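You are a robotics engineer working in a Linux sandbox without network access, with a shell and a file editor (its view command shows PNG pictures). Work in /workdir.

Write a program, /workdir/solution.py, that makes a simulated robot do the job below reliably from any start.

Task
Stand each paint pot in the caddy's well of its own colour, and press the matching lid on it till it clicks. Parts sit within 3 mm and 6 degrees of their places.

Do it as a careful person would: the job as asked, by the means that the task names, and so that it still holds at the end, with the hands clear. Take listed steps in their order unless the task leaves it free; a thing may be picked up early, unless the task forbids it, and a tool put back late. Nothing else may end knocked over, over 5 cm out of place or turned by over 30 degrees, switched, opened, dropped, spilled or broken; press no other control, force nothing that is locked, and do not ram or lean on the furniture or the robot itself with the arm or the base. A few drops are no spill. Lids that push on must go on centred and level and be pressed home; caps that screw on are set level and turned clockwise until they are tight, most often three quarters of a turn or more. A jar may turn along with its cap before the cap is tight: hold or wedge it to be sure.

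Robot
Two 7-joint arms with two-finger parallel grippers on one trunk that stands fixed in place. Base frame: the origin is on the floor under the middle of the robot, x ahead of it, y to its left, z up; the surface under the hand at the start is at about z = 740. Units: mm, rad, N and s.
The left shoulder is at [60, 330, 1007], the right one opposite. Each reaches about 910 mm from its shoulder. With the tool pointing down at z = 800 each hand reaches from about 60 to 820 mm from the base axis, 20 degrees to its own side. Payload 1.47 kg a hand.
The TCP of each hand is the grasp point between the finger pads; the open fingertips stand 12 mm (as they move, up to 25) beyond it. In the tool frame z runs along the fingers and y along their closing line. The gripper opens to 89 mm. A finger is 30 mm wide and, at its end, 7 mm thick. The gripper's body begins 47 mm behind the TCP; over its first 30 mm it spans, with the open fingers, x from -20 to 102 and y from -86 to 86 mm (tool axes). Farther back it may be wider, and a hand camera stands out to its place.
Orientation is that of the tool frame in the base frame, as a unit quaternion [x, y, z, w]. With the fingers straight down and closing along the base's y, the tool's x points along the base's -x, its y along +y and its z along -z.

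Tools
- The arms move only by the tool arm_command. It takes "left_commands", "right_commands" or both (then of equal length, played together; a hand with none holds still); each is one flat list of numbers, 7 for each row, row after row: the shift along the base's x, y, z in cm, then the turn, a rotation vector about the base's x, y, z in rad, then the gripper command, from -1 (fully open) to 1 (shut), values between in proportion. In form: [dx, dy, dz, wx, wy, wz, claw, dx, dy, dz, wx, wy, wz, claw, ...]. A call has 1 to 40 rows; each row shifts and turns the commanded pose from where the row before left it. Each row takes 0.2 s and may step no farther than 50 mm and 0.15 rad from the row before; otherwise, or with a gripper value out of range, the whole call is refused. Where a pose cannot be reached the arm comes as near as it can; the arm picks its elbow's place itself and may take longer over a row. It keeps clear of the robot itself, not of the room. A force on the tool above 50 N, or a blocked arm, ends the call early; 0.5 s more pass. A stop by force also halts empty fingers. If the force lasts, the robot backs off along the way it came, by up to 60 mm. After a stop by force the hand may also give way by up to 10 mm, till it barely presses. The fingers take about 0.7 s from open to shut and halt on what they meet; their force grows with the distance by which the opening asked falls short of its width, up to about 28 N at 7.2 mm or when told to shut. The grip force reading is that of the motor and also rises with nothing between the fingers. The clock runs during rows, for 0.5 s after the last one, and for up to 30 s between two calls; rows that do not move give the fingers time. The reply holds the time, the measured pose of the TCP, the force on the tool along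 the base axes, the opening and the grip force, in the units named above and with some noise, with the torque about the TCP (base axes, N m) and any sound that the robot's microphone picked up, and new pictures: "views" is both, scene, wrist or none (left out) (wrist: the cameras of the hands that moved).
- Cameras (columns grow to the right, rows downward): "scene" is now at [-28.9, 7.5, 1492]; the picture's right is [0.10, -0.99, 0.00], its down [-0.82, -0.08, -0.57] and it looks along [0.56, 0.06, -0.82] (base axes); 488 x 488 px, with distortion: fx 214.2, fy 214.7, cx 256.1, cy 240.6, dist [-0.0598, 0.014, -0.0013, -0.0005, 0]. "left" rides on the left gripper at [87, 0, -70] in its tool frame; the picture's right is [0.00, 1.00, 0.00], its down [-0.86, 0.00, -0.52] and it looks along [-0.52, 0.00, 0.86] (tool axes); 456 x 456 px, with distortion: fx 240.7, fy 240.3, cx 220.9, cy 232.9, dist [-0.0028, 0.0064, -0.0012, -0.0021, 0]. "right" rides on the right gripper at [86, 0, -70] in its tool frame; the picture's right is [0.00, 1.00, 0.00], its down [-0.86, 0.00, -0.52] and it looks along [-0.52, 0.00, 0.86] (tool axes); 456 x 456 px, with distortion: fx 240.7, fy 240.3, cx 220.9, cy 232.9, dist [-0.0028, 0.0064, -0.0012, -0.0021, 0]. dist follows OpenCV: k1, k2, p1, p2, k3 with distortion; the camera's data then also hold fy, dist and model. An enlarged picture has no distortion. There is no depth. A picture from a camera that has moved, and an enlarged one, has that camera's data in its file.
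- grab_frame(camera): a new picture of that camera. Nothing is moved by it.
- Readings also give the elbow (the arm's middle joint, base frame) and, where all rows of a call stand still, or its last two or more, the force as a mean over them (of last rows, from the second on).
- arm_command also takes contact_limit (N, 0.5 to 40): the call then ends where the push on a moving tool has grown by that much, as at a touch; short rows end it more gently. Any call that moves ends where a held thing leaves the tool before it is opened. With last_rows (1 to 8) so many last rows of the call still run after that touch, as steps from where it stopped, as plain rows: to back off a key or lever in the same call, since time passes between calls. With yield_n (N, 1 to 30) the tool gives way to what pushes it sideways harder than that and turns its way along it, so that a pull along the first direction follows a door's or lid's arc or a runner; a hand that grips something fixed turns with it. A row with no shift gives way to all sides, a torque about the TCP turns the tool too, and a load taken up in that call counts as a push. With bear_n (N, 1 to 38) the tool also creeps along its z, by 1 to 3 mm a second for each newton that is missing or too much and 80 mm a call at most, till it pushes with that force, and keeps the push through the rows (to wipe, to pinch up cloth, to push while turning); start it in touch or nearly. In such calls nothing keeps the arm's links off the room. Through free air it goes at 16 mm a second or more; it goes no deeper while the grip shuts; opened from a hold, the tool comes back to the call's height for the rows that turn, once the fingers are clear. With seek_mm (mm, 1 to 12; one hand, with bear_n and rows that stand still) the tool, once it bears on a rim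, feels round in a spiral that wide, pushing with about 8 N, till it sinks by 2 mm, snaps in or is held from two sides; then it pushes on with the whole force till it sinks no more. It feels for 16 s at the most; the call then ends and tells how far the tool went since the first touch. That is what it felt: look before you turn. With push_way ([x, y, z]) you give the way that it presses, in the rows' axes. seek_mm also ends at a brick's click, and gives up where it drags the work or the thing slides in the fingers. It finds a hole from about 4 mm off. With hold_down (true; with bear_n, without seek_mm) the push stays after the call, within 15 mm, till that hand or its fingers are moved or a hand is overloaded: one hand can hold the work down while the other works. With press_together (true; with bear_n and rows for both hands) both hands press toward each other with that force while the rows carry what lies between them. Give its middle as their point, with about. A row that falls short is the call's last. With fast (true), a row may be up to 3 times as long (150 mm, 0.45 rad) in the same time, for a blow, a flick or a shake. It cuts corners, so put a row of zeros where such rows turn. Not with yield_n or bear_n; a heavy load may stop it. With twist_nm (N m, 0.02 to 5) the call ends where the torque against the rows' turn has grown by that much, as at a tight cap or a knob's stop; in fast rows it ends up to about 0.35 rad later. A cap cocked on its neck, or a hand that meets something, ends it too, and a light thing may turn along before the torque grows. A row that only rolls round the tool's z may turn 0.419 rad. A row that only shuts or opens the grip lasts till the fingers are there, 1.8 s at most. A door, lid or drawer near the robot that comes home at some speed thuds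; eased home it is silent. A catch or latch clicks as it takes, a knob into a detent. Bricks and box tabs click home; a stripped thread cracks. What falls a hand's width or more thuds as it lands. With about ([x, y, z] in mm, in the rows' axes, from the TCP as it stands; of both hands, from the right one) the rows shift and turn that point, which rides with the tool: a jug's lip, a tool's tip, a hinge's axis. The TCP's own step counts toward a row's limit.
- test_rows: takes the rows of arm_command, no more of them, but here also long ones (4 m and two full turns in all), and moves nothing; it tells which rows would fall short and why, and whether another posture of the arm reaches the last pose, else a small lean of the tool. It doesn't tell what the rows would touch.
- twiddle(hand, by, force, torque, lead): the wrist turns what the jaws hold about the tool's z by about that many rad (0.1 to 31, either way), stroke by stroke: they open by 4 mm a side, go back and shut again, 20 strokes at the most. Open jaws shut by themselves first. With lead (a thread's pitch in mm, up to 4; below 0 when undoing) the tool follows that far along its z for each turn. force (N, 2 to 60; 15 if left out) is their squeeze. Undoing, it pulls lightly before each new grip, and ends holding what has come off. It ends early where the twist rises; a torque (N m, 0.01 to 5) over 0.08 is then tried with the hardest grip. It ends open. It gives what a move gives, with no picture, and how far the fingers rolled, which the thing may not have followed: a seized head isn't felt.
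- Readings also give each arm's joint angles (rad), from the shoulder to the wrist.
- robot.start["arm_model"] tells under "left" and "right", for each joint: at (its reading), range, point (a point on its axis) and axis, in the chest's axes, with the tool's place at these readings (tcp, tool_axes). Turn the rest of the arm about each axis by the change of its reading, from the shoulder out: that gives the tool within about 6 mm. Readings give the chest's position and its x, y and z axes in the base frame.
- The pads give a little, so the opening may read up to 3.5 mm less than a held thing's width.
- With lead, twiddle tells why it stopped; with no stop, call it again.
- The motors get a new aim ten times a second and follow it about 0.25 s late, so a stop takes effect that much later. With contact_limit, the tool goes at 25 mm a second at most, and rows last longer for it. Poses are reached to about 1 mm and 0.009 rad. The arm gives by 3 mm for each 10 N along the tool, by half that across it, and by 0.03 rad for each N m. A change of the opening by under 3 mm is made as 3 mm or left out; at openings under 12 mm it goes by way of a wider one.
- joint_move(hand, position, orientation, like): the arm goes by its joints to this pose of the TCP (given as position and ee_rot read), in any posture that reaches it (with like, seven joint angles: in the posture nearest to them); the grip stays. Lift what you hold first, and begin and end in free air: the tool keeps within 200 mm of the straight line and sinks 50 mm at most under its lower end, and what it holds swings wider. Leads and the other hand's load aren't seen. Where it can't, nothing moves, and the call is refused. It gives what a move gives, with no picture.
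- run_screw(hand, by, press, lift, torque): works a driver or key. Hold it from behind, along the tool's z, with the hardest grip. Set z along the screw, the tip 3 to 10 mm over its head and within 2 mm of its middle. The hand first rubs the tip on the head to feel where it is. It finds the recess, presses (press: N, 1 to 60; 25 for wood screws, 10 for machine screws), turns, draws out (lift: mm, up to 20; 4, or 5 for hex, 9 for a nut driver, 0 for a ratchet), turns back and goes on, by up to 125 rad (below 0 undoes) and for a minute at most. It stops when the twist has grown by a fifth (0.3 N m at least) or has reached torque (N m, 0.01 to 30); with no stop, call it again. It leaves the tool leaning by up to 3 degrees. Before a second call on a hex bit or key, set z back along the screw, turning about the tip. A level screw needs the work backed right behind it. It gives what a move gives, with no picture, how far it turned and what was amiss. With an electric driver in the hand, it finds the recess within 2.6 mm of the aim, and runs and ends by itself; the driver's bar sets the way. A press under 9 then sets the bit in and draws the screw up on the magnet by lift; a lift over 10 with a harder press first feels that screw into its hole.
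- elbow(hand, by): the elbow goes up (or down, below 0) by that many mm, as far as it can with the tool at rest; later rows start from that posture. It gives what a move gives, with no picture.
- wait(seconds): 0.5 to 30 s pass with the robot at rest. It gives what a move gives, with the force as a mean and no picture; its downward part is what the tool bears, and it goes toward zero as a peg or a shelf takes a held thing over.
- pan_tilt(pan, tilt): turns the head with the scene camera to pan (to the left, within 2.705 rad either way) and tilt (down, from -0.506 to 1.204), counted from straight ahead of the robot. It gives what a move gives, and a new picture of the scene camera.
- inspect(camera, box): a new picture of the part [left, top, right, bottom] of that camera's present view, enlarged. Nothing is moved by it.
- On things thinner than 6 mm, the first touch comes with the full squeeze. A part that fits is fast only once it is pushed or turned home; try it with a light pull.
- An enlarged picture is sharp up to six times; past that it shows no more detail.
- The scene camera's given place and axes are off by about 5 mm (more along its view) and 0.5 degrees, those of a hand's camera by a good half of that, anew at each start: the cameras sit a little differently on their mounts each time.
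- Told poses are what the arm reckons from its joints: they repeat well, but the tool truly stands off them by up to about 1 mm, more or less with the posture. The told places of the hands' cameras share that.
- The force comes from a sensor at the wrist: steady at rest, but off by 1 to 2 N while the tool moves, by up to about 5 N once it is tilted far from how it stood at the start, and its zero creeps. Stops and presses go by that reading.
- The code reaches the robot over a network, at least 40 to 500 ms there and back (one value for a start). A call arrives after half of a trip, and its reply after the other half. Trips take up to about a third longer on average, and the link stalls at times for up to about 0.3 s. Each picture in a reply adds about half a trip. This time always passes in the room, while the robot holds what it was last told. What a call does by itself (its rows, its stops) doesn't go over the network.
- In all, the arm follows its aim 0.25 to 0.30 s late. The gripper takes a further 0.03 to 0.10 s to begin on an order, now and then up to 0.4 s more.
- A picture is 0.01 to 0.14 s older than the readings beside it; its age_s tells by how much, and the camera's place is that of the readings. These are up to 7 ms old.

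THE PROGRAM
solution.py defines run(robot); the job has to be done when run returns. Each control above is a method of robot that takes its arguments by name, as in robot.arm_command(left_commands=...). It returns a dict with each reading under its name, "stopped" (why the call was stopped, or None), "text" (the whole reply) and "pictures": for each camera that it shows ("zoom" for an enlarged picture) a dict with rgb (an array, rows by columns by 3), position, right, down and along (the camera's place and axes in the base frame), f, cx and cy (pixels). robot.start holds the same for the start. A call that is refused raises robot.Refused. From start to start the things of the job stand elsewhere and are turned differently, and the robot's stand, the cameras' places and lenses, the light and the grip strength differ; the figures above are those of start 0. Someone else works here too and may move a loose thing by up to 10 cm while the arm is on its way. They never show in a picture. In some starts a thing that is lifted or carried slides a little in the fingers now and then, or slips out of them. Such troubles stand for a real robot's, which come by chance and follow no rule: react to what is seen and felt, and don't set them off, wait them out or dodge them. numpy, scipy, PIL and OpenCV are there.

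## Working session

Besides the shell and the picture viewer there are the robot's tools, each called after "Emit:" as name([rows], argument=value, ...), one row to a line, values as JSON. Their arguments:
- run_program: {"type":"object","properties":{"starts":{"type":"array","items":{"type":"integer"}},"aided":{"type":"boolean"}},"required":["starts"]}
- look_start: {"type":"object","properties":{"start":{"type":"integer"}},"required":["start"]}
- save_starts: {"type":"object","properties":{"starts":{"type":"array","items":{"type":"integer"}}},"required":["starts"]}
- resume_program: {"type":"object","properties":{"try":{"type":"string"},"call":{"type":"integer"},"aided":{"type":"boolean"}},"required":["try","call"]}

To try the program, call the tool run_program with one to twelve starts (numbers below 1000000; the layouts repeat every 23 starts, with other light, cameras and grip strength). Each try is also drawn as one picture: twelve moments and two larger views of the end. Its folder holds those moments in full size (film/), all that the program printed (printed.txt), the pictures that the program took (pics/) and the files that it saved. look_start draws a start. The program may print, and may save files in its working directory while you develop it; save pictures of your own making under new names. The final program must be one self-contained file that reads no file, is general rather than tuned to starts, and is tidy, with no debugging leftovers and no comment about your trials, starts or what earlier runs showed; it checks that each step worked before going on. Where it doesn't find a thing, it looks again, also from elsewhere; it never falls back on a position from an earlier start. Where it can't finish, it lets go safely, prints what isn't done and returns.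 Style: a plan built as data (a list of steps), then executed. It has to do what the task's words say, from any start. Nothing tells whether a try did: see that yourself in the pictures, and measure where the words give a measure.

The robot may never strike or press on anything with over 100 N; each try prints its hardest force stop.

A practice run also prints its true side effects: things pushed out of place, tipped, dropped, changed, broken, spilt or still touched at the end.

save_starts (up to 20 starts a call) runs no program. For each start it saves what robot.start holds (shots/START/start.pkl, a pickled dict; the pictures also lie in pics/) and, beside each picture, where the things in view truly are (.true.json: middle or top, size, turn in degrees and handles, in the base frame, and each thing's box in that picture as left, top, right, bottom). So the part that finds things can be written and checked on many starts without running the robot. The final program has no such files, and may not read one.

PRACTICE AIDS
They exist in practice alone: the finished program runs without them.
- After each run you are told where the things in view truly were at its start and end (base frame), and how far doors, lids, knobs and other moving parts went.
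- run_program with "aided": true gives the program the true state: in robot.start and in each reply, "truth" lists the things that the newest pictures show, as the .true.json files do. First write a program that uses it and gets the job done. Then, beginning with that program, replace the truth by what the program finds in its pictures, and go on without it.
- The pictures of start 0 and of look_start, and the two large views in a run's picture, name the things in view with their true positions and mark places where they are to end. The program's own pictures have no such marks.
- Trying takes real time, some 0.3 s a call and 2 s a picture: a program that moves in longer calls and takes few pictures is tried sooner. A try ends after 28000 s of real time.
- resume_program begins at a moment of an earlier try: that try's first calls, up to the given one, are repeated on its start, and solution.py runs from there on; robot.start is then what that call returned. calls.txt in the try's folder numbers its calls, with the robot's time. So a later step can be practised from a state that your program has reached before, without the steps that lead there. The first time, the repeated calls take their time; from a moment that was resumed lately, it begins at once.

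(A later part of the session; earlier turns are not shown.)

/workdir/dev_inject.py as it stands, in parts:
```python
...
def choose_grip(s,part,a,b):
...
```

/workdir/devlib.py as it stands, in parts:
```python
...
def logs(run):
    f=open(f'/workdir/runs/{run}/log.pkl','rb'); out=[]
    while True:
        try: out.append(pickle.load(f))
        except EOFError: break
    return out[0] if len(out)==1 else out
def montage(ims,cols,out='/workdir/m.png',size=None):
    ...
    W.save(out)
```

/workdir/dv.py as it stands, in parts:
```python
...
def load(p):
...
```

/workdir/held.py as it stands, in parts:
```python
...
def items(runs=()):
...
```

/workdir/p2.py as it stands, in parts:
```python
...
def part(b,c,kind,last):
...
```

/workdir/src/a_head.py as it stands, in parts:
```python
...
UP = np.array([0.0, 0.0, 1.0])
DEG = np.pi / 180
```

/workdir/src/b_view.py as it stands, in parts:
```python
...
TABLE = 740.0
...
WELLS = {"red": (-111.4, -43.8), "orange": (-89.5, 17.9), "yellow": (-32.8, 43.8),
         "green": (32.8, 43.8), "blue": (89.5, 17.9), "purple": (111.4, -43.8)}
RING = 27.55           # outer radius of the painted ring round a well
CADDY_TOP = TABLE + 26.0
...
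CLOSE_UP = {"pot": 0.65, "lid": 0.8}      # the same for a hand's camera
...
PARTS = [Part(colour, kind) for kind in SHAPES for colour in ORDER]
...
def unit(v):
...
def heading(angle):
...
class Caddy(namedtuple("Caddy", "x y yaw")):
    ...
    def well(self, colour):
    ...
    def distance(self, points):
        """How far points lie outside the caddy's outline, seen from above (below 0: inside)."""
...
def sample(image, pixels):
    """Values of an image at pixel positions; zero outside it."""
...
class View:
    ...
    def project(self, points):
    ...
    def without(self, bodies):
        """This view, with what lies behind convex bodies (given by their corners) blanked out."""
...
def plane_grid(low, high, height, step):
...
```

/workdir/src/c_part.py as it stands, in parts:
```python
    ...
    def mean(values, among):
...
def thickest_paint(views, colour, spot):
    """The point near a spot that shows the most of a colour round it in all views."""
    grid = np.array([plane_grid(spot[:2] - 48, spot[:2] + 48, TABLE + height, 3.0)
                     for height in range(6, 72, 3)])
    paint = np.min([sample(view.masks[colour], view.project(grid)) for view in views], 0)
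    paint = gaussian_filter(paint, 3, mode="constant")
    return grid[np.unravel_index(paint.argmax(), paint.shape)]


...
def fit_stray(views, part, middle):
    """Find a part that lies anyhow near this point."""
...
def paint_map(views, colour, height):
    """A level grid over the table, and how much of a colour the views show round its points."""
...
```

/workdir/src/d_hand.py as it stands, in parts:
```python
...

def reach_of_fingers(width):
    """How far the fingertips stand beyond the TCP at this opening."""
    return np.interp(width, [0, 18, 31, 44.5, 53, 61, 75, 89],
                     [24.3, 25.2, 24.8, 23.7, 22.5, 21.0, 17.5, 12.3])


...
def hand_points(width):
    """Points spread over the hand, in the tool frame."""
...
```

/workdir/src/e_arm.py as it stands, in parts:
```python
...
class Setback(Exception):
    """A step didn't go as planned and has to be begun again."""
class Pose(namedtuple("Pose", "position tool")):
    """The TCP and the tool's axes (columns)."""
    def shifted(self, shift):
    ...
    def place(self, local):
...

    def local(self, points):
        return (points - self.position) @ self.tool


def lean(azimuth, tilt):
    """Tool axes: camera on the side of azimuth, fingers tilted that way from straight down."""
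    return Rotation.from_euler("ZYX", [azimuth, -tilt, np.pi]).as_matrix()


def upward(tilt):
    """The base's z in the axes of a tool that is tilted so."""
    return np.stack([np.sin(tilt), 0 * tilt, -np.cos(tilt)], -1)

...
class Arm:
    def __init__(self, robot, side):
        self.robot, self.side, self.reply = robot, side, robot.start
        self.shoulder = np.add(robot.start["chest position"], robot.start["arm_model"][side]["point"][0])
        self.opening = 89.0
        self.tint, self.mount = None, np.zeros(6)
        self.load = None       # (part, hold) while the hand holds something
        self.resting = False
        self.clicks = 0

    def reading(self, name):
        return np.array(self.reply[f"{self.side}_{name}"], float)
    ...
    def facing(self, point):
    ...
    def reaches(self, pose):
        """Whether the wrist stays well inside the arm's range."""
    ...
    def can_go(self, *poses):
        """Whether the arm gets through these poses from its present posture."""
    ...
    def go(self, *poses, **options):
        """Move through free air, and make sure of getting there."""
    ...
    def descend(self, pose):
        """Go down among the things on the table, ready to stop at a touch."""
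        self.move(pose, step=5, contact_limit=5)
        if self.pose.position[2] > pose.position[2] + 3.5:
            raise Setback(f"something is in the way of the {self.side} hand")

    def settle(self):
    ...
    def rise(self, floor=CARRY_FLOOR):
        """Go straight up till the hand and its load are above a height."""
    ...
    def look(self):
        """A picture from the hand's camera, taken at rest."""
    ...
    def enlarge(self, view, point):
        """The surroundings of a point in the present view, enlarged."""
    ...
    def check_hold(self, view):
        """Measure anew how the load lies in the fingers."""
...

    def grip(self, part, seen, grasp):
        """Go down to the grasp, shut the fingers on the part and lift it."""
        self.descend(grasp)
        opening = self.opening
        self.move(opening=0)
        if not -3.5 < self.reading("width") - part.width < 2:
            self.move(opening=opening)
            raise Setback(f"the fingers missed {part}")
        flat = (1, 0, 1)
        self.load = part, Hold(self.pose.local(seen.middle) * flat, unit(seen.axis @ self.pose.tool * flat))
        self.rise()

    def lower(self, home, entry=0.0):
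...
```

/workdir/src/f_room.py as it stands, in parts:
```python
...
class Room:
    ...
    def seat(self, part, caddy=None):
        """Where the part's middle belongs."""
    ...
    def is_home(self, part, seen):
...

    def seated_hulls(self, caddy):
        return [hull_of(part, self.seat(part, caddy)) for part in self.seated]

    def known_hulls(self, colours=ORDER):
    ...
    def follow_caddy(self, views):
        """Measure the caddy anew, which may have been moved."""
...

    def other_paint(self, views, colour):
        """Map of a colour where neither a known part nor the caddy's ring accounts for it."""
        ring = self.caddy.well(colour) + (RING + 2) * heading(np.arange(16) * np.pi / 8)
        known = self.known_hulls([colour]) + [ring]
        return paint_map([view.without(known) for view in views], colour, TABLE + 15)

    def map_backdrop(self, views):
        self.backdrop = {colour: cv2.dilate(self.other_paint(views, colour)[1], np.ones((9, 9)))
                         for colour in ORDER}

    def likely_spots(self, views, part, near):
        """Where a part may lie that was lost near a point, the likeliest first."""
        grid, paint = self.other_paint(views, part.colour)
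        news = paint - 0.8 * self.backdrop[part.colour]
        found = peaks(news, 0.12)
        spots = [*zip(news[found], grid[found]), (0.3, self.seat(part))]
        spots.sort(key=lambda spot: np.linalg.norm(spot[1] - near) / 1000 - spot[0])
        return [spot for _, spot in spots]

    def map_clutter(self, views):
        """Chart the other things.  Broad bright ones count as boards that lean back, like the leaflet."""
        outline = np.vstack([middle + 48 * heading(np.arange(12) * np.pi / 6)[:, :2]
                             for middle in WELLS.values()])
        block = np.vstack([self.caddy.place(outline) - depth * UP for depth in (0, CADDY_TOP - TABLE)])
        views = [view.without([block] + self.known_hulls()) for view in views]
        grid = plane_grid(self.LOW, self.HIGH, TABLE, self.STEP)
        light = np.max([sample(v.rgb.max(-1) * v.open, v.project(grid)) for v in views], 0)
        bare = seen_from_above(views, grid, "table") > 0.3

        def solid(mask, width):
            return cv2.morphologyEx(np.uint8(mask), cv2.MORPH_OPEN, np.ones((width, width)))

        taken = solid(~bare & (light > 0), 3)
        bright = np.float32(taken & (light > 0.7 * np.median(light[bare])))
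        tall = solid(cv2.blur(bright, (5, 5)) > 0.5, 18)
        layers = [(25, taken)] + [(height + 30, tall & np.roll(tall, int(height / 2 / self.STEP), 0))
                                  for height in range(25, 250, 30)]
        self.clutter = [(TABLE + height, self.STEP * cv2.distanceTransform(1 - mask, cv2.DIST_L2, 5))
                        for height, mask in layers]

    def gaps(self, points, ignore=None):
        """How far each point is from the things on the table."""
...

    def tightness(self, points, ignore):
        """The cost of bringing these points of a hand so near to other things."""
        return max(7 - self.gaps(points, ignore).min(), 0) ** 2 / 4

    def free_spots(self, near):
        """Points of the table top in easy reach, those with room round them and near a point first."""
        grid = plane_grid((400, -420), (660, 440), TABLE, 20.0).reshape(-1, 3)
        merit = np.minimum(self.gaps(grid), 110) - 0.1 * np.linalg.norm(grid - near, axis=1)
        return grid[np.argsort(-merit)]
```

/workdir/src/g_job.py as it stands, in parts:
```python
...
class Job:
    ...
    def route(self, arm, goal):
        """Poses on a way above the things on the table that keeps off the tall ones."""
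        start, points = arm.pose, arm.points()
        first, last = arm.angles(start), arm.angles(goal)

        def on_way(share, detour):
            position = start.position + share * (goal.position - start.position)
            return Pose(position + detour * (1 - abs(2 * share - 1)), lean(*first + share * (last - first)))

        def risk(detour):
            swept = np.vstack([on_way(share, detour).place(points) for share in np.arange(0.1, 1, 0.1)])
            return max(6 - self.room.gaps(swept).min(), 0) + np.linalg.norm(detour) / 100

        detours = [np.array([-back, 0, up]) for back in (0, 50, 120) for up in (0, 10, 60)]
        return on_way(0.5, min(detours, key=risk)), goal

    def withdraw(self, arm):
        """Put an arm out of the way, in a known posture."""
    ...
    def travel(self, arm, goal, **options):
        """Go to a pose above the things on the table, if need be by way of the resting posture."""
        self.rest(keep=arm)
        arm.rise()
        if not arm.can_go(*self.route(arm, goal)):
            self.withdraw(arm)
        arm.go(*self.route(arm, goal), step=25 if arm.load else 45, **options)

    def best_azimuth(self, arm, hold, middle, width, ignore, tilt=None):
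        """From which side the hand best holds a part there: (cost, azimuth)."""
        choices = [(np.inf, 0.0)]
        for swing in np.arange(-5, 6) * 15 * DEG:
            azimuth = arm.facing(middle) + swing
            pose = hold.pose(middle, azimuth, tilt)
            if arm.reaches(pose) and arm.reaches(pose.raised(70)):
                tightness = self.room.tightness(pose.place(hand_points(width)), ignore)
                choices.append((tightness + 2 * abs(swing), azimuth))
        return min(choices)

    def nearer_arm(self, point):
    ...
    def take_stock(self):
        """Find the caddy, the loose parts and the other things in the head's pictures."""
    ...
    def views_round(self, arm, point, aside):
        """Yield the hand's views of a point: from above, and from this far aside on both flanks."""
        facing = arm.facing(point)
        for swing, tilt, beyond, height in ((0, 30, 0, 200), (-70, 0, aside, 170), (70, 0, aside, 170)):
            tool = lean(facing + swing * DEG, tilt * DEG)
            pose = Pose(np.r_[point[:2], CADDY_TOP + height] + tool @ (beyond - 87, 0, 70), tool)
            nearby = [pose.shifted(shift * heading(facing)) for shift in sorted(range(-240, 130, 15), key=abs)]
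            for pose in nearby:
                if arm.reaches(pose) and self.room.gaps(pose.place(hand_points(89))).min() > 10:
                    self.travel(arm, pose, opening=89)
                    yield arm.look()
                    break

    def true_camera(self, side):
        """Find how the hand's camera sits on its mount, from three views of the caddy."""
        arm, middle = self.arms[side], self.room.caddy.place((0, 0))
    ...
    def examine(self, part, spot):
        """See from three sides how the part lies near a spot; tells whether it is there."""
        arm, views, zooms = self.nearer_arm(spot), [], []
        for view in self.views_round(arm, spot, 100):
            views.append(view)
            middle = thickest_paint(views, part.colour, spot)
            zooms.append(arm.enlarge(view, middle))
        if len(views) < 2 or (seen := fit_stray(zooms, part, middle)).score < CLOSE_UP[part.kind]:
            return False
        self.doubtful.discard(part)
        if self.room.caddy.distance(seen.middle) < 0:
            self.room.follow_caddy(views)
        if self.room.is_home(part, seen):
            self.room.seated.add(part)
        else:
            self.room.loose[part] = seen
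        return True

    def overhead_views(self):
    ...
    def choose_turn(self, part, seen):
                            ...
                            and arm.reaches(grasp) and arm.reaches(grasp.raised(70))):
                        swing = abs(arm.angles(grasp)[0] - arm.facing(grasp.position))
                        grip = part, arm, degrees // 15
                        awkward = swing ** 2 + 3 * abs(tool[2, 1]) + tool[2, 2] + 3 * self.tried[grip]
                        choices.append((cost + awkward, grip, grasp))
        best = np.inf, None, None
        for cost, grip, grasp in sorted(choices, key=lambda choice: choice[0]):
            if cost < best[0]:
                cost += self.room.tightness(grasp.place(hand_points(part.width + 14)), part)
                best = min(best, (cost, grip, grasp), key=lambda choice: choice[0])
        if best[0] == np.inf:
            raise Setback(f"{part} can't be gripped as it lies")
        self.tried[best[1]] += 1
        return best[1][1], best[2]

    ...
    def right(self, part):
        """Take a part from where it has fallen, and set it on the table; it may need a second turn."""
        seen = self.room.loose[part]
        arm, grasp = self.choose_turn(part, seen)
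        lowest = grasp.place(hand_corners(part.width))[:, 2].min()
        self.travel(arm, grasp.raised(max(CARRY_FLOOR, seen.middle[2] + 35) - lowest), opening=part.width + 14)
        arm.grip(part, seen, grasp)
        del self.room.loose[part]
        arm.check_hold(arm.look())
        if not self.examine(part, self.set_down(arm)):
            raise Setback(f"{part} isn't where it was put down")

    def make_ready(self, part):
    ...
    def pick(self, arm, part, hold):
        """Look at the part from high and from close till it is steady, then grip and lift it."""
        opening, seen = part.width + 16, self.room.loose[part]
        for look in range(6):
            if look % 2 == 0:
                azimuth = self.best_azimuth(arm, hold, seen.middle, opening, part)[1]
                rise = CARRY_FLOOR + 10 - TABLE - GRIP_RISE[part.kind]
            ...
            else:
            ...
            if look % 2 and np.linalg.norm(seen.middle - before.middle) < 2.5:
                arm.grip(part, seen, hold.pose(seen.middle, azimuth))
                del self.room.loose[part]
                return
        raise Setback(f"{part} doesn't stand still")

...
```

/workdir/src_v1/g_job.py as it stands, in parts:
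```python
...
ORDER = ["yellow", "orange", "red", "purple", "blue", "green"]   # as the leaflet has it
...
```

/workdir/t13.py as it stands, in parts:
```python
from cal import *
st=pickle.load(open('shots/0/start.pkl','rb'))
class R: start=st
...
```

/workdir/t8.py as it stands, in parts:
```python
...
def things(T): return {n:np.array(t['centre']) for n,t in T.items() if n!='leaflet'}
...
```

```bash
cd /workdir && python - <<'E'
from devlib import *
last=None
for n,cam,pic,T,R in logs('017_start19'):
    s=[(k,T[k]['centre'],T[k]['tilt']) for k in T if 'head' in k or 'lady' in k]
    s={k:(c,t) for k,c,t in s}
    if last:
        for k in s:
            if k in last and s[k]!=last[k]: print(n,k,last[k],s[k])
    last=s
E
sed -n '/^122 INJECT/,/^160 /p' runs/017_start19/dev.txt | cut -c1-150; grep -B12 -A3 "SETBACK the right arm fell" runs/017_start18/dev.txt | cut -c1-220;  grep -B6 -A12 "SETBACK the left arm was" runs/017_start21/dev.txt | cut -c1-220; grep -B26 "SETBACK the yellow pot doesn" runs/017_start25/dev.txt | cut -c1-150
```

```text
130 red rose head ([630.0, 421.0, 752.0], 0) ([640.0, 426.0, 752.0], 0)
154 red rose head ([640.0, 426.0, 752.0], 0) ([651.0, 422.0, 757.0], 53)
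122 INJECT flip the purple pot
124   l a 20  [571.8, 253.3, 896.2] F [-0.4, -0.3, 0.0] w 35.5 t 224.1  
125   l a 14 ['contact_limit'] [572.1, 253.6, 827.1] F [-0.3, 0.2, 0.5] w 35.5 t 227.6  
126   l a 1  [572.1, 253.6, 827.3] F [-0.6, 0.3, 0.8] w 49.1 t 228.7  
126 SETBACK injected drop of the purple pot
126 == recover
127   l a 4  [571.9, 253.6, 885.2] F [-0.6, 0.3, 0.6] w 49.1 t 230.2  
129   l a 16  [330.5, 478.6, 949.4] F [-0.4, -0.2, 0.7] w 49.5 t 234.3  
136 == take_stock
136 CADDY [682.3 -30.1 271.5] 644 []
136 CADDY [682.3 -30.1 271.5] 645 []
136 STOCK {'blup': 1.05, 'grep': 0.93, 'yell': 1.26, 'oral': 1.25, 'redl': 1.23, 'purl': 1.12, 'blul': 1.13, 'grel': 1.12} [ 2.7 11.   0. ]
136 == stand_pot purple
136 == search the purple pot
136 == examine the purple pot [599. 419. 755.]
138   l a 6  [559.0, 413.1, 862.2] F [-0.3, 0.5, 0.9] w 88.9 t 243.1  
139   l a 2  [558.7, 413.0, 861.8] F [-0.7, 0.3, 0.9] w 88.9 t 244.2  
142   l a 10  [606.6, 408.8, 866.3] F [-0.2, 0.2, 0.8] w 88.9 t 247.8  
143   l a 2  [606.2, 408.7, 866.2] F [-0.4, 0.2, 0.7] w 88.9 t 248.9  
146   l a 18  [600.9, 432.1, 865.5] F [-0.4, 0.2, 0.6] w 88.9 t 254.0  
147   l a 2  [600.9, 431.9, 865.3] F [-0.6, 0.2, 0.7] w 88.9 t 255.1  
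148 STRAY the purple pot [599. 422. 761.] [599.1 423.  757.9] slant 90.3 score 0.95 err [ 0.1  0.  -0.1] 90
148 == choose_turn the purple pot
148 TURN left [106.9 -24.3] [ 5.  -0.  23.4]
150   l a 7  [603.4, 429.0, 838.2] F [-0.8, -0.1, 1.4] w 49.9 t 267.9  
151   l a 12 ['contact_limit'] [603.0, 430.3, 780.1] F [-0.4, -0.1, 0.8] w 49.9 t 271.0  
152   l a 1  [603.2, 430.6, 781.3] F [-1.0, 0.2, 3.3] w 35.9 t 272.7  
153   l a 5  [603.3, 430.7, 845.0] F [-0.5, 0.3, 0.4] w 35.9 t 274.4  
154   l a 2  [603.2, 430.7, 844.5] F [-0.4, 0.2, 0.3] w 35.9 t 275.4  
155 FIT the purple pot 4 [600.3 424.5 820.9] lean 89.9 score 0.72 err [ 1.3  0.5 -0.1] 90
155 == set_down
157   l a 19  [576.3, 303.2, 829.8] F [-1.2, 0.2, -0.2] w 35.9 t 282.2  
158   l a 26 ['contact_limit'] [577.4, 302.2, 769.3] F [-1.0, 0.2, 1.9] w 35.9 t 288.3 ['stopped in row 26 (left hand): the force on the tool changed 
158 SHORT 3.0
159   l a 1  [576.3, 302.2, 769.4] F [-0.7, 0.4, 0.8] w 43.7 t 289.4  
160   l a 4  [576.4, 303.0, 828.4] F [-1.0, 0.3, 0.9] w 43.7 t 290.9  
463   r a 11 ['contact_limit'] [709.5, -213.9, 786.8] F [0.7, 0.5, -0.3] w 59.2 t 868.2  
464   r a 2  [709.3, -214.1, 786.6] F [0.7, 0.6, -0.2] w 59.2 t 869.3  
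464 FIT the orange lid 2 [ 718.5 -211.1  746. ] lean 0.0 score 1.03 err [ 0.5 -1.1  0. ] 0
465   r a 4 ['contact_limit'] [707.2, -212.3, 769.1] F [0.7, 0.7, -0.4] w 59.2 t 871.2  
466   r a 1  [707.1, -212.8, 769.0] F [0.8, 0.7, -0.4] w 41.2 t 873.1  
467   r a 5  [706.6, -213.4, 833.4] F [0.4, 1.1, -0.6] w 41.2 t 874.9  
467 INJECT flip the orange lid
470   r a 12  [329.8, -478.2, 949.0] F [0.4, 1.6, -0.1] w 41.2 t 878.7  
471   r a 14  [608.1, -349.2, 901.5] F [1.2, 1.4, -1.4] w 41.2 t 882.2 ['right hand out of reach, approached as far as the arm can: row 13 (row 13: the arm is stretched; short by 5.0 '] 
472   r a 2  [609.9, -349.0, 901.8] F [1.4, 1.0, -0.4] w 41.2 t 883.1 ['right hand out of reach, approached as far as the arm can: row 1 (row 1: the arm is stretched; short by 13.0 m'] 
473   r a 2  [609.8, -348.1, 901.9] F [1.4, 0.8, -0.7] w 41.2 t 884.1 ['right hand out of reach, approached as far as the arm can: row 1 (row 1: the arm is stretched; short by 13.0 m'] 
474   r a 2  [609.8, -348.1, 901.9] F [1.5, 0.9, -0.8] w 41.2 t 885.0 ['right hand out of reach, approached as far as the arm can: row 1 (row 1: the arm is stretched; short by 13.0 m'] 
474 SETBACK the right arm fell short of its aim
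474 == recover
476   r a 12  [330.8, -479.1, 949.8] F [0.6, 1.5, -0.5] w 41.2 t 888.5  
476 == set_down
451 CADDY [624.5 123.7 349.5] 109 []
452   l a 3  [545.2, 154.2, 829.8] F [-0.2, -0.1, -0.4] w 35.9 t 832.9  
453   l a 11 ['contact_limit'] [546.0, 153.9, 807.6] F [-0.2, -0.1, 1.5] w 35.9 t 836.2 ['stopped in row 11 (left hand): the force on the tool changed by as much as was asked; the commanded pose now l'] 
453 SHORT -1.8
454   l a 1  [546.1, 153.7, 809.3] F [-0.6, -2.2, 5.8] w 51.1 t 837.9  
455   l a 2  [545.6, 155.1, 816.7] F [-0.2, -0.2, -0.4] w 52.3 t 838.8 ['stopped in row 2 (left hand): the held thing left the tool; the commanded pose is now the measured one'] 
455 SETBACK the left arm was stopped: stopped in row 2 (left hand): the held thing left the tool; the commanded pose is now the measured one
455 == recover
456   l a 1  [545.2, 155.3, 827.3] F [-0.3, -0.3, -0.5] w 52.3 t 839.7  
458   l a 10  [330.0, 478.0, 950.4] F [-0.3, -0.5, -0.6] w 52.3 t 842.9  
459   l j 0  [329.9, 478.2, 950.3] F [-0.4, -0.4, -0.3] w 52.3 t 844.7  [-0.503, -0.548, 0.002, 2.592, -0.002, 1.098, -0.501]
466 == take_stock
466 CADDY [624.5 124.3 349.9] 564 []
466 CADDY [624.7 124.3 349.9] 532 []
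466 STOCK {'redl': 1.25, 'purl': 1.13, 'blul': 1.14, 'grel': 1.15} [ 1.3 -6.1  0. ]
466 == put_lid_on orange
466 == search the orange lid
466 == examine the orange lid [584. 113. 755.]
468   l a 10  [547.4, 128.4, 862.1] F [-0.9, -0.4, 0.3] w 88.9 t 854.8  
18 == true_camera right
20   l a 14  [329.5, 478.2, 949.5] F [0.1, -0.1, 0.2] w 88.9 t 34.6  
22   r a 14  [664.6, -10.9, 861.7] F [0.2, -0.4, -1.0] w 88.9 t 38.4  
23   r a 2  [664.4, -11.0, 861.4] F [0.2, -0.5, -1.3] w 88.9 t 39.4  
25   r a 10  [652.4, 11.8, 867.3] F [0.2, -0.1, -0.3] w 88.9 t 42.5  
26   r a 2  [652.1, 12.0, 867.2] F [0.1, -0.2, -0.1] w 88.9 t 43.5  
28   r a 18  [676.2, -33.7, 864.5] F [0.0, -0.2, 0.0] w 88.9 t 48.1  
29   r a 2  [675.9, -33.1, 864.9] F [-0.1, -0.2, -0.1] w 88.9 t 49.1  
29 CADDY [698.6   7.2 259.3] 1094 [-0.5  2.3  2.1  0.  -0.  -0. ]
29 == take_stock
29 CADDY [698.6   7.2 259.9] 804 []
29 CADDY [698.6   7.2 259.9] 802 []
29 STOCK {'yelp': 1.0, 'orap': 1.17, 'redp': 1.17, 'purp': 1.13, 'blup': 1.11, 'grep': 1.05, 'yell': 1.29, 'oral': 1.27, 'redl': 1.27, 'purl': 1.17, '
29 == stand_pot yellow
29 GRIP left 15
31   r a 14  [330.7, -477.8, 950.7] F [0.1, -0.2, 0.0] w 88.9 t 61.1  
33   l a 8  [601.0, 292.5, 842.6] F [0.0, 0.7, -0.5] w 52.1 t 64.4  
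34   l a 2  [600.9, 291.4, 841.6] F [-0.2, 0.5, -0.4] w 52.1 t 66.2  
34 FIT the yellow pot 2 [603.2 291.4 759. ] lean 0.0 score 1.12 err [ 1.2 -0.6  0. ] 0
35   l a 6 ['contact_limit'] [602.9, 291.3, 813.5] F [-0.2, 0.7, -0.5] w 52.1 t 68.3  
36   l a 2  [602.8, 291.3, 813.5] F [-0.2, 0.6, -0.5] w 52.1 t 69.3  
36 FIT the yellow pot 2 [603.1 291.5 759. ] lean 0.0 score 1.09 err [ 1.1 -0.5  0. ] 0
37   l a 6 ['contact_limit'] [603.2, 292.1, 785.1] F [0.1, 0.5, -0.6] w 52.1 t 71.3  
38   l a 1  [603.1, 291.9, 785.2] F [-0.2, 0.5, -0.1] w 35.7 t 72.6  
39   l a 5  [602.4, 291.4, 849.0] F [-0.1, 0.6, -0.9] w 35.7 t 74.2  
39 INJECT caddy 89.80325168414541
39 SETBACK the yellow pot doesn't go into its place
```

```bash
cd /workdir && cp -r src src_v2 && python - <<'E'
def sub(p,a,b):
    s=open(p).read(); assert s.count(a)==1,(p,a,s.count(a)); open(p,'w').write(s.replace(a,b))
# clutter
sub('src/f_room.py','''        taken = solid(~bare & (light > 0), 3)
        bright = np.float32(taken & (light > 0.7 * np.median(light[bare])))
        tall = solid(cv2.blur(bright, (5, 5)) > 0.5, 18)
        layers = [(25, taken)] + [(height + 30, tall & np.roll(tall, int(height / 2 / self.STEP), 0))
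                                  for height in range(25, 250, 30)]
        self.clutter = [(TABLE + height, self.STEP * cv2.distanceTransform(1 - mask, cv2.DIST_L2, 5))
                        for height, mask in layers]
''','''        def distance(mask):
            outside, inside = (cv2.distanceTransform(m, cv2.DIST_L2, 5) for m in (1 - mask, mask))
            return self.STEP * (outside - inside)

        borders = cv2.findContours(solid(bare, 5), cv2.RETR_EXTERNAL, cv2.CHAIN_APPROX_SIMPLE)[0]
        corners = cv2.boxPoints(cv2.minAreaRect(max(borders, key=cv2.contourArea)))
        table_top = cv2.fillConvexPoly(np.zeros(bare.shape, np.uint8), np.int32(corners), 1)
        taken = solid(~bare & (light > 0) & table_top, 3)
        bright = np.float32(taken & (light > 0.7 * np.median(light[bare])))
        tall = solid(cv2.blur(bright, (5, 5)) > 0.5, 18)
        self.clutter = [(TABLE + 25, distance(taken))]
        for height in range(25, 250, 30):
            cells = int(height / self.STEP)
            layer = np.pad(tall, ((cells // 2, 0), (0, 0)))[:len(tall)]
            layer = cv2.dilate(layer, np.ones((1, cells // 8 * 2 + 1)))
            self.clutter.append((TABLE + height + 30, distance(layer)))
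''')
sub('src/f_room.py','''    def other_paint(self, views, colour):
        """Map of a colour where neither a known part nor the caddy's ring accounts for it."""
        ring = self.caddy.well(colour) + (RING + 2) * heading(np.arange(16) * np.pi / 8)
        known = self.known_hulls([colour]) + [ring]
        return paint_map([view.without(known) for view in views], colour, TABLE + 15)

    def map_backdrop(self, views):
        self.backdrop = {colour: cv2.dilate(self.other_paint(views, colour)[1], np.ones((9, 9)))
                         for colour in ORDER}
''','''    def unexplained(self, views, colour):
        """The views without the caddy's ring and the known parts of a colour."""
        ring = self.caddy.well(colour) + (RING + 2) * heading(np.arange(16) * np.pi / 8)
        return [view.without(self.known_hulls([colour]) + [ring]) for view in views]

    def map_backdrop(self, views):
        for colour in ORDER:
            paint = paint_map(self.unexplained(views, colour), colour, TABLE + 15)[1]
            self.backdrop[colour] = cv2.dilate(paint, np.ones((9, 9)))
''')
sub('src/f_room.py',"grid, paint = self.other_paint(views, part.colour)","grid, paint = paint_map(self.unexplained(views, part.colour), part.colour, TABLE + 15)")
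sub('src/f_room.py','''    def seated_hulls(self, caddy):''','''    def is_sunk(self, seen):
        """Whether a sighting lies deeper in the caddy or the table than any part can."""
        return seen.middle[2] < (CADDY_TOP if self.caddy.distance(seen.middle) < -5 else TABLE) + 1

    def seated_hulls(self, caddy):''')
sub('src/f_room.py','''    def tightness(self, points, ignore):
        """The cost of bringing these points of a hand so near to other things."""
        return max(7 - self.gaps(points, ignore).min(), 0) ** 2 / 4
''','''    def tightness(self, pose, opening, ignore):
        """The cost of bringing the hand down to a pose so near to other things."""
        points = pose.place(hand_points(opening))
        return max(7 - self.gaps(np.vstack([points, points + 60 * UP]), ignore).min(), 0) ** 2 / 4
''')
sub('src/c_part.py','''    """The point near a spot that shows the most of a colour round it in all views."""''','''    """The point near a spot that shows the most of a colour round it in all views at once."""''')
sub('src/c_part.py','''    paint = np.min([sample(view.masks[colour], view.project(grid)) for view in views], 0)
    paint = gaussian_filter(paint, 3, mode="constant")
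''','''    shown = [sample(view.masks[colour] * (0.2 + view.open), view.project(grid)) for view in views]
    paint = gaussian_filter(np.mean(shown, 0) ** 3, 3, mode="constant")
''')
sub('src/d_hand.py','''def reach_of_fingers(width):''','''CAMERA = np.array([87.0, 0.0, -70.0])        # the hand's camera in the tool frame
CAMERA_AXIS = np.array([-0.52, 0.0, 0.86])


def reach_of_fingers(width):''')
# arm
sub('src/e_arm.py','''    def local(self, points):
        return (points - self.position) @ self.tool
''','''    def local(self, points):
        return (points - self.position) @ self.tool

    def sees(self, point):
        """Whether the point lies well within the picture of the hand's camera."""
        return unit(self.local(point) - CAMERA) @ CAMERA_AXIS > np.cos(35 * DEG)

    def is_above(self, other):
        """Whether the tool stands over another pose, turned much the same."""
        return (np.linalg.norm((self.position - other.position)[:2]) < 20
                and self.tool[:, 1] @ other.tool[:, 1] > np.cos(20 * DEG))
''')
sub('src/e_arm.py','''        self.resting = False
        self.clicks = 0
''','''        self.resting = False
        self.clicks = 0
        self.bumps = []        # poses at which something was in the way
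''')
sub('src/e_arm.py','''+ 3.5:
            raise Setback(f"something is''','''+ 3.5:
            self.bumps.append(self.pose)
            raise Setback(f"something is''')
sub('src/e_arm.py','''    def grip(self, part, seen, grasp):
        """Go down to the grasp, shut the fingers on the part and lift it."""''','''    def grip(self, part, seen, grasp):
        """Go down to the grasp and shut the fingers on the part."""''')
sub('src/e_arm.py','''unit(seen.axis @ self.pose.tool * flat))
        self.rise()
''','''unit(seen.axis @ self.pose.tool * flat))
''')
# job
sub('src/g_job.py','''        detours = [np.array([-back, 0, up]) for back in (0, 50, 120) for up in (0, 10, 60)]
        return on_way(0.5, min(detours, key=risk)), goal
''','''        detours = np.array(list(product((0, -50, -120), (0, -60, 60), (0, 10, 60))))
        return on_way(0.5, min(detours, key=risk) if risk(detours[0]) else detours[0]), goal
''')
sub('src/g_job.py','''        if not arm.can_go(*self.route(arm, goal)):
            self.withdraw(arm)
        arm.go(*self.route(arm, goal), step=25 if arm.load else 45, **options)
''','''        way = self.route(arm, goal)
        if not arm.can_go(*way):
            self.withdraw(arm)
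            way = self.route(arm, goal)
        arm.go(*way, step=25 if arm.load else 45, **options)
''')
sub('src/g_job.py','''                tightness = self.room.tightness(pose.place(hand_points(width)), ignore)
                choices.append((tightness + 2 * abs(swing), azimuth))
''','''                bumps = sum(bump.is_above(pose) for bump in arm.bumps)
                choices.append((self.room.tightness(pose, width, ignore) + 2 * abs(swing) + 10 * bumps, azimuth))
''')
sub('src/g_job.py','''        facing = arm.facing(point)
        for swing, tilt, beyond, height in ((0, 30, 0, 200), (-70, 0, aside, 170), (70, 0, aside, 170)):
            tool = lean(facing + swing * DEG, tilt * DEG)
            pose = Pose(np.r_[point[:2], CADDY_TOP + height] + tool @ (beyond - 87, 0, 70), tool)
            nearby = [pose.shifted(shift * heading(facing)) for shift in sorted(range(-240, 130, 15), key=abs)]
            for pose in nearby:
                if arm.reaches(pose) and self.room.gaps(pose.place(hand_points(89))).min() > 10:
                    self.travel(arm, pose, opening=89)
                    yield arm.look()
                    break
''','''        facing = arm.facing(point)
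        shifts = sorted(plane_grid((-160, -160), (161, 161), 0, 20).reshape(-1, 3), key=np.linalg.norm)
        for swing, tilt, beyond, height in ((0, 30, 0, 200), (-70, 0, aside, 170), (70, 0, aside, 170)):
            eye = np.r_[point[:2], CADDY_TOP + height] + beyond * heading(facing + swing * DEG)
            tools = lean(facing + swing * DEG, tilt * DEG), lean(facing, 45 * DEG)
            for tool, shift in product(tools, shifts):
                pose = Pose(eye + shift - tool @ CAMERA, tool)
                if (pose.sees(point) and arm.reaches(pose)
                        and self.room.gaps(pose.place(hand_points(89))).min() > 10):
                    self.travel(arm, pose, opening=89)
                    yield arm.look()
                    break
''')
sub('src/g_job.py','''        arm, views, zooms = self.nearer_arm(spot), [], []
        for view in self.views_round(arm, spot, 100):
            views.append(view)
            middle = thickest_paint(views, part.colour, spot)
            zooms.append(arm.enlarge(view, middle))
        if len(views) < 2 or (seen := fit_stray(zooms, part, middle)).score < CLOSE_UP[part.kind]:
            return False
        self.doubtful.discard(part)
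        if self.room.caddy.distance(seen.middle) < 0:
            self.room.follow_caddy(views)
        if self.room.is_home(part, seen):
            self.room.seated.add(part)
        else:
            self.room.loose[part] = seen
        return True
''','''        room, arm, views, zooms = self.room, self.nearer_arm(spot), [], []
        for view in self.views_round(arm, spot, 100):
            views.append(view)
            middle = thickest_paint(room.unexplained(views, part.colour), part.colour, spot)
            zooms.append(arm.enlarge(view, middle))
        if len(views) < 2:
            return False
        other = thickest_paint(views, part.colour, spot)
        starts = [middle] + [other] * int(np.linalg.norm(other - middle) > 5)
        seen = max((fit_stray(zooms, part, start) for start in starts),
                   key=lambda seen: (not room.is_sunk(seen), seen.score))
        if room.is_sunk(seen) or seen.score < CLOSE_UP[part.kind]:
            return False
        self.doubtful.discard(part)
        if room.caddy.distance(seen.middle) < 0:
            room.follow_caddy(views)
        if room.is_home(part, seen):
            room.seated.add(part)
        else:
            room.loose[part] = seen
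        return True
''')
sub('src/g_job.py',"cost += self.room.tightness(grasp.place(hand_points(part.width + 14)), part)","cost += self.room.tightness(grasp, part.width + 14, part)")
sub('src/g_job.py','''        del self.room.loose[part]
        arm.check_hold(arm.look())
''','''        del self.room.loose[part]
        arm.go(arm.pose.shifted(self.room.way_out(seen.middle)))
        arm.rise()
        arm.check_hold(arm.look())
''')
sub('src/g_job.py','''                arm.grip(part, seen, hold.pose(seen.middle, azimuth))
                del self.room.loose[part]
''','''                arm.grip(part, seen, hold.pose(seen.middle, azimuth))
                del self.room.loose[part]
                arm.rise()
''')
sub('src/f_room.py','''    def free_spots(self, near):''','''    def way_out(self, middle):
        """A small shift that takes a part from under the rims of the lids beside it."""
        aways = [(middle - self.seat(part)) * (1, 1, 0) for part in self.seated if part.kind == "lid"]
        return UP + sum(6 * unit(away) for away in aways if np.linalg.norm(away) < 46)

    def free_spots(self, near):''')
E
python - <<'E'
import sys; sys.path.insert(0,'/workdir')
from devlib import *
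import glob,os
best={}
for f in sorted(glob.glob('/workdir/runs/*/log.pkl')):
    run=f.split('/')[-2]; s=int(run.split('start')[1])%23
    best.setdefault(s,[]).append((run,os.path.getsize(f)//1000000))
for s in sorted(best): print(s,best[s])
E
```

```text
0 [('009_start0', 5), ('017_start23', 117)]
1 [('009_start1', 5), ('017_start24', 209)]
2 [('008_start2', 48), ('017_start25', 111)]
3 [('009_start3', 5)]
4 [('008_start4', 47)]
5 [('009_start5', 5), ('010_start5', 87)]
6 [('008_start6', 46)]
7 [('009_start7', 5)]
8 [('009_start8', 5)]
9 [('008_start9', 46)]
10 [('014_start10', 126)]
11 [('014_start11', 46)]
12 [('015_start12', 96)]
13 [('015_start13', 124)]
14 [('015_start14', 111)]
15 [('015_start15', 106)]
16 [('015_start16', 105)]
17 [('015_start17', 120)]
18 [('017_start18', 153)]
19 [('017_start19', 241)]
20 [('017_start20', 106)]
21 [('017_start21', 143)]
22 [('017_start22', 192)]
```

```bash
cd /workdir && cat > t18.py <<'E'
from cal import *
import sys
st=pickle.load(open('shots/0/start.pkl','rb'))
class Rb: start=st
def heads(run):
    f=open(f'runs/{run}/log.pkl','rb'); Z=[]
    while len(Z)<6:
        e=pickle.load(f)
        if e[1]=='zoom': Z.append(e[2])
    return Z
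runs='017_start23 017_start24 017_start25 009_start3 008_start4 010_start5 008_start6 009_start7 009_start8 008_start9 014_start10 014_start11 015_start12 015_start13 015_start14 015_start15 015_start16 015_start17 017_start18 017_start19 017_start20 017_start21 017_start22'.split()
ims=[]
for run in runs:
    if len(sys.argv)>1 and not any(run.endswith('t'+a) for a in sys.argv[1:]): continue
    J=Job(Rb()); J.head_pictures=heads(run); J.take_stock(); room=J.room; out=[]
    im=np.zeros(room.clutter[0][1].shape+(3,),np.uint8)
    for k,(top,d) in enumerate(room.clutter): im[d<=0]=(60+20*k,255-25*k,100)
    for p,s in room.loose.items(): cv2.circle(im,tuple(((s.middle[:2]-room.LOW)/4).astype(int)[::-1].tolist()),5,(255,255,255),1)
    for c in WELLS: cv2.circle(im,tuple(((room.caddy.well(c)[:2]-room.LOW)/4).astype(int)[::-1].tolist()),7,(255,255,0),1)
    im=np.ascontiguousarray(im[::-1,::-1]); cv2.putText(im,run[9:],(180,240),0,.6,(255,255,255)); ims.append(im)
    J.travel=lambda *a,**k:None
    for a in J.arms.values(): a.look=lambda:1
    nv=[len(list(J.views_round(a,room.caddy.place((0,0)),60))) for a in J.arms.values()]
    for part in PARTS:
        if part not in room.loose: out.append(f'{part} MISSING'); continue
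        m=room.loose[part].middle; n=len(list(J.views_round(J.nearer_arm(m),m,100)))
        if n<3: out.append(f'{part} views {n}')
        arm,hold=J.choose_grip(part,m,room.seat(part))
        for nm,at,w in(('pick',m,part.width+16),('seat',room.seat(part),part.width+8)):
            az=J.best_azimuth(arm,hold,at,w,part)[1]; pts=hold.pose(at,az).place(hand_points(w)); g=room.gaps(np.vstack([pts,pts+60*UP]),part).min()
            if g<4: out.append(f'{part.colour}-{part.kind} {nm} {arm.side[0]} tilt {hold.tilt/DEG:.0f} swing {(az-arm.facing(at))/DEG:.0f} gap {g:.0f}')
        del room.loose[part]; room.seated.add(part)
    print(run,nv,out,flush=True)
montage(ims,5)
E
timeout 570 python t18.py
```

```text
017_start23 [3, 3] ['yellow-pot seat l tilt 0 swing 0 gap 4', 'orange-pot seat l tilt 0 swing 0 gap 4', 'red-pot seat l tilt 5 swing 0 gap 4', 'purple-pot seat l tilt 0 swing 0 gap 4', 'blue-pot seat l tilt 0 swing 0 gap 4', 'green-pot seat l tilt 0 swing 0 gap 4']
017_start24 [3, 3] ['yellow-pot seat l tilt 5 swing 0 gap 4', 'orange-pot seat l tilt 10 swing 0 gap 4', 'red-pot seat l tilt 0 swing 0 gap 4', 'purple-pot seat l tilt 0 swing 0 gap 4', 'blue-pot seat l tilt 25 swing 0 gap 4', 'green-pot seat r tilt 0 swing 0 gap 4']
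017_start25 [3, 3] ['yellow-pot seat l tilt 10 swing 0 gap 4', 'orange-pot seat l tilt 5 swing 0 gap 4', 'red-pot seat l tilt 0 swing 0 gap 4', 'purple-pot seat r tilt 0 swing 0 gap 4', 'blue-pot seat r tilt 0 swing 0 gap 4', 'green-pot seat l tilt 15 swing 0 gap 4']Traceback (most recent call last):
  File "/workdir/t18.py", line 15, in <module>
    J=Job(Rb()); J.head_pictures=heads(run); J.take_stock(); room=J.room; out=[]
                                 ~~~~~^^^^^
  File "/workdir/t18.py", line 8, in heads
    e=pickle.load(f)
EOFError: Ran out of input
```

View /workdir/m.png

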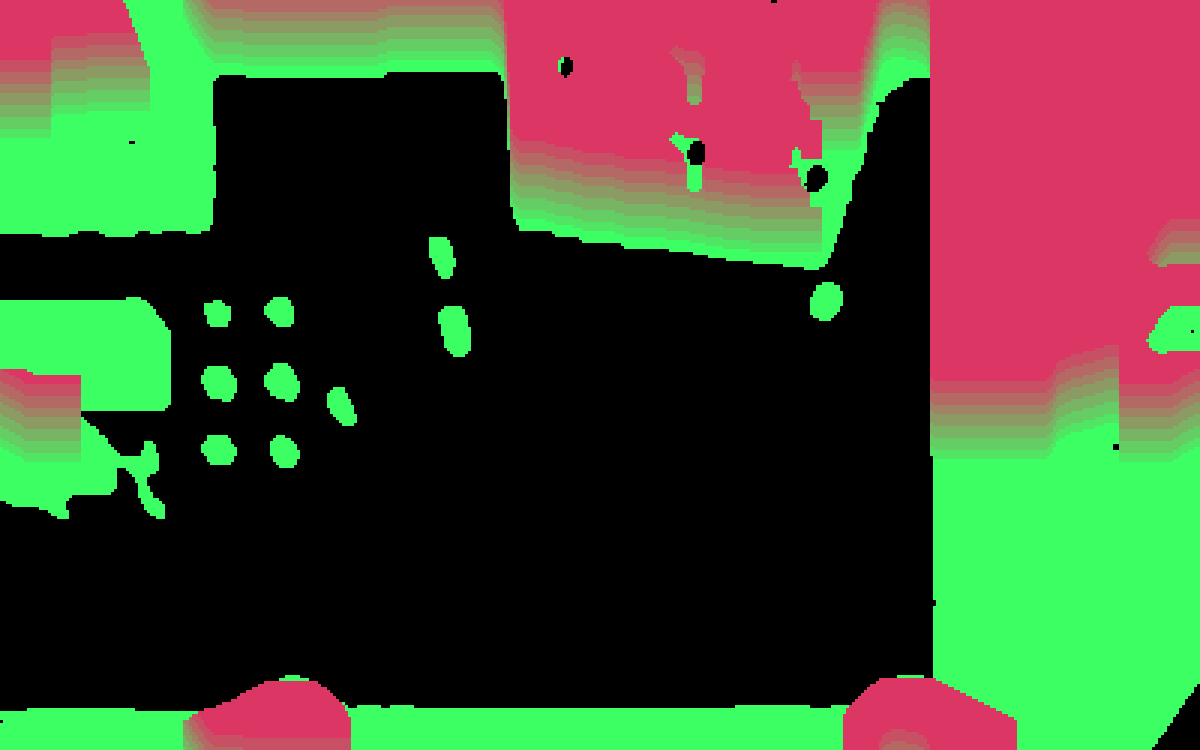

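```bash
cd /workdir && python - <<'E'
s=open('t18.py').read()
s=s.replace("""        if e[1]=='zoom': Z.append(e[2])
""","""        if isinstance(e,list): return [q[2] for q in e if q[1]=='zoom'][:6]
        if e[1]=='zoom': Z.append(e[2])
""").replace("g<4:","g<3.4:").replace("def heads(run):\n","def heads(run):\n    if run.startswith('009'):\n        L=logs(run); Z=[q[2] for q in L if q[1]=='zoom'] if not isinstance(L,dict) else []\n        if len(Z)>=6: return Z[:6]\n        print(run,type(L),len(L),[type(q) for q in L][:3]); return None\n")
s=s.replace("J.head_pictures=heads(run); J.take_stock();","J.head_pictures=heads(run)\n    if not J.head_pictures: continue\n    J.take_stock();")
open('t18.py','w').write(s)
E
timeout 570 python t18.py 2>&1 | cut -c1-400
```

```text
017_start23 [3, 3] []
017_start24 [3, 3] []
017_start25 [3, 3] []
Traceback (most recent call last):
  File "/workdir/t18.py", line 20, in <module>
    J=Job(Rb()); J.head_pictures=heads(run)
                                 ~~~~~^^^^^
  File "/workdir/t18.py", line 7, in heads
    L=logs(run); Z=[q[2] for q in L if q[1]=='zoom'] if not isinstance(L,dict) else []
                                       ~^^^
KeyError: 1
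```

View /workdir/m.png

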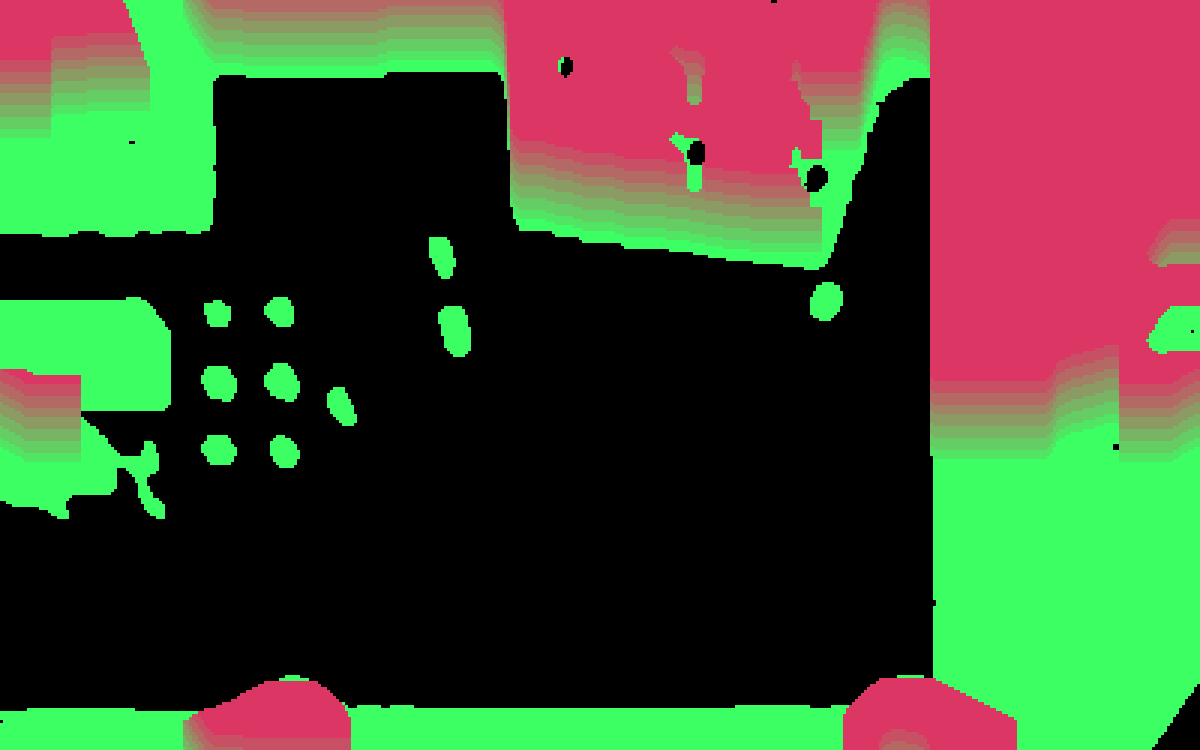

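```bash
cd /workdir && cat dev_survey.py | head -20; python - <<'E'
from devlib import *
L=logs('009_start3'); print(type(L),len(L),[type(q) for q in L]); 
for q in L:
    if isinstance(q,dict): print(list(q)[:8])
    if isinstance(q,list): print(len(q),type(q[0]),list(q[0])[:10] if isinstance(q[0],dict) else '')
E
```

```text
import pickle
def run(robot):
    arms=[Arm(robot,s) for s in('left','right')]
    for a in arms:
        a.move(Pose((a.pose.position+a.rest.position)/2,lean(-np.sign(a.shoulder[1])*np.pi/2,0)),a.rest)
    r=robot.pan_tilt(pan=0,tilt=0.85); T={t['name']:t for t in r['truth']}
    whole=View(r['pictures']['scene'],(0,0)); P=[r['pictures']['scene']]
    for xs in ((270,640),(580,970)):
        for ys in((-600,-170),(-230,230),(170,600)):
            px=whole.project(np.array([(x,y,740.) for x in xs for y in ys])); lo,hi=px.min(0),px.max(0); half=(hi-lo).max()/2; c=np.clip((lo+hi)/2,half,whole.size-half)
            r=robot.inspect(camera='scene',box=np.r_[c-half,c+half].astype(int).tolist()); P.append(r['pictures']['zoom']); T.update({t['name']:t for t in r['truth']})
    pickle.dump((P,T),open('log.pkl','wb'))
    if 0: print(list(r))
    r=robot.grab_frame(camera='left'); print('left_position' in r, r['text'][:100])
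<class 'tuple'> 2 [<class 'list'>, <class 'dict'>]
7 <class 'dict'> ['position', 'right', 'down', 'along', 'f', 'cx', 'cy', 'fy', 'dist', 'model']
['paint caddy', 'red paint pot', 'orange paint pot', 'yellow paint pot', 'green paint pot', 'blue paint pot', 'purple paint pot', 'red pot lid']
```

```bash
cd /workdir && python - <<'E'
s=open('t18.py').read()
a=s.index("    if run.startswith('009'):"); b=s.index("    f=open(f'runs")
s=s[:a]+"    if run.startswith('009'): return logs(run)[0][1:]\n"+s[b:]
open('t18.py','w').write(s)
E
timeout 570 python t18.py 2>&1 | cut -c1-400
```

```text
017_start23 [3, 3] []
017_start24 [3, 3] []
017_start25 [3, 3] []
009_start3 [3, 3] []
Traceback (most recent call last):
  File "/workdir/t18.py", line 17, in <module>
    J=Job(Rb()); J.head_pictures=heads(run)
                                 ~~~~~^^^^^
  File "/workdir/t18.py", line 10, in heads
    if isinstance(e,list): return [q[2] for q in e if q[1]=='zoom'][:6]
                                                      ~^^^
KeyError: 1
```

```bash
cd /workdir && python - <<'E'
from devlib import *
import pickle
for r in('008_start4','010_start5'):
    e=pickle.load(open(f'runs/{r}/log.pkl','rb')); print(type(e),len(e),type(e[0]),list(e[0])[:12] if isinstance(e[0],dict) else [type(q) for q in e[0]] if not isinstance(e[0],int) else '')
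    if isinstance(e[0],dict): print([(q.get('cam'),q.get('n')) for q in e[:10]])
E
```

```text
<class 'list'> 75 <class 'dict'> ['label', 'hand', 'cam', 'pic', 'truth', 'seen', 'pose', 'width']
[('scene', None), ('zoom', None), ('zoom', None), ('zoom', None), ('left', None), ('left', None), ('left', None), ('right', None), ('right', None), ('right', None)]
<class 'list'> 131 <class 'tuple'> [<class 'int'>, <class 'str'>, <class 'dict'>, <class 'dict'>, <class 'dict'>]
```

```bash
cd /workdir && python - <<'E'
s=open('t18.py').read()
s=s.replace("        if isinstance(e,list): return","        if isinstance(e,list) and isinstance(e[0],dict): return [q['pic'] for q in e[1:4]]\n        if isinstance(e,list): return")
open('t18.py','w').write(s)
E
timeout 570 python t18.py 2>&1 | cut -c1-400
```

```text
017_start23 [3, 3] []
017_start24 [3, 3] []
017_start25 [3, 3] []
009_start3 [3, 3] []
008_start4 [3, 3] ['the yellow pot MISSING', 'the orange pot MISSING', 'the yellow lid MISSING', 'the purple lid MISSING']
010_start5 [3, 3] []
008_start6 [3, 3] ['the yellow pot MISSING', 'the orange pot MISSING', 'the blue pot MISSING', 'the green pot MISSING']
009_start7 [3, 3] []
009_start8 [3, 3] []
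008_start9 [3, 3] ['the orange pot MISSING', 'the red pot MISSING', 'the purple pot MISSING', 'the orange lid MISSING']
014_start10 [3, 3] []
014_start11 [3, 3] []
015_start12 [3, 3] []
015_start13 [3, 3] []
015_start14 [3, 3] []
015_start15 [3, 3] []
015_start16 [3, 3] ['the green pot MISSING']
015_start17 [3, 3] []
017_start18 [3, 3] []
017_start19 [3, 3] ['purple-lid pick r tilt 45 swing 30 gap -0']
017_start20 [3, 3] []
017_start21 [3, 3] []
017_start22 [3, 3] []
```

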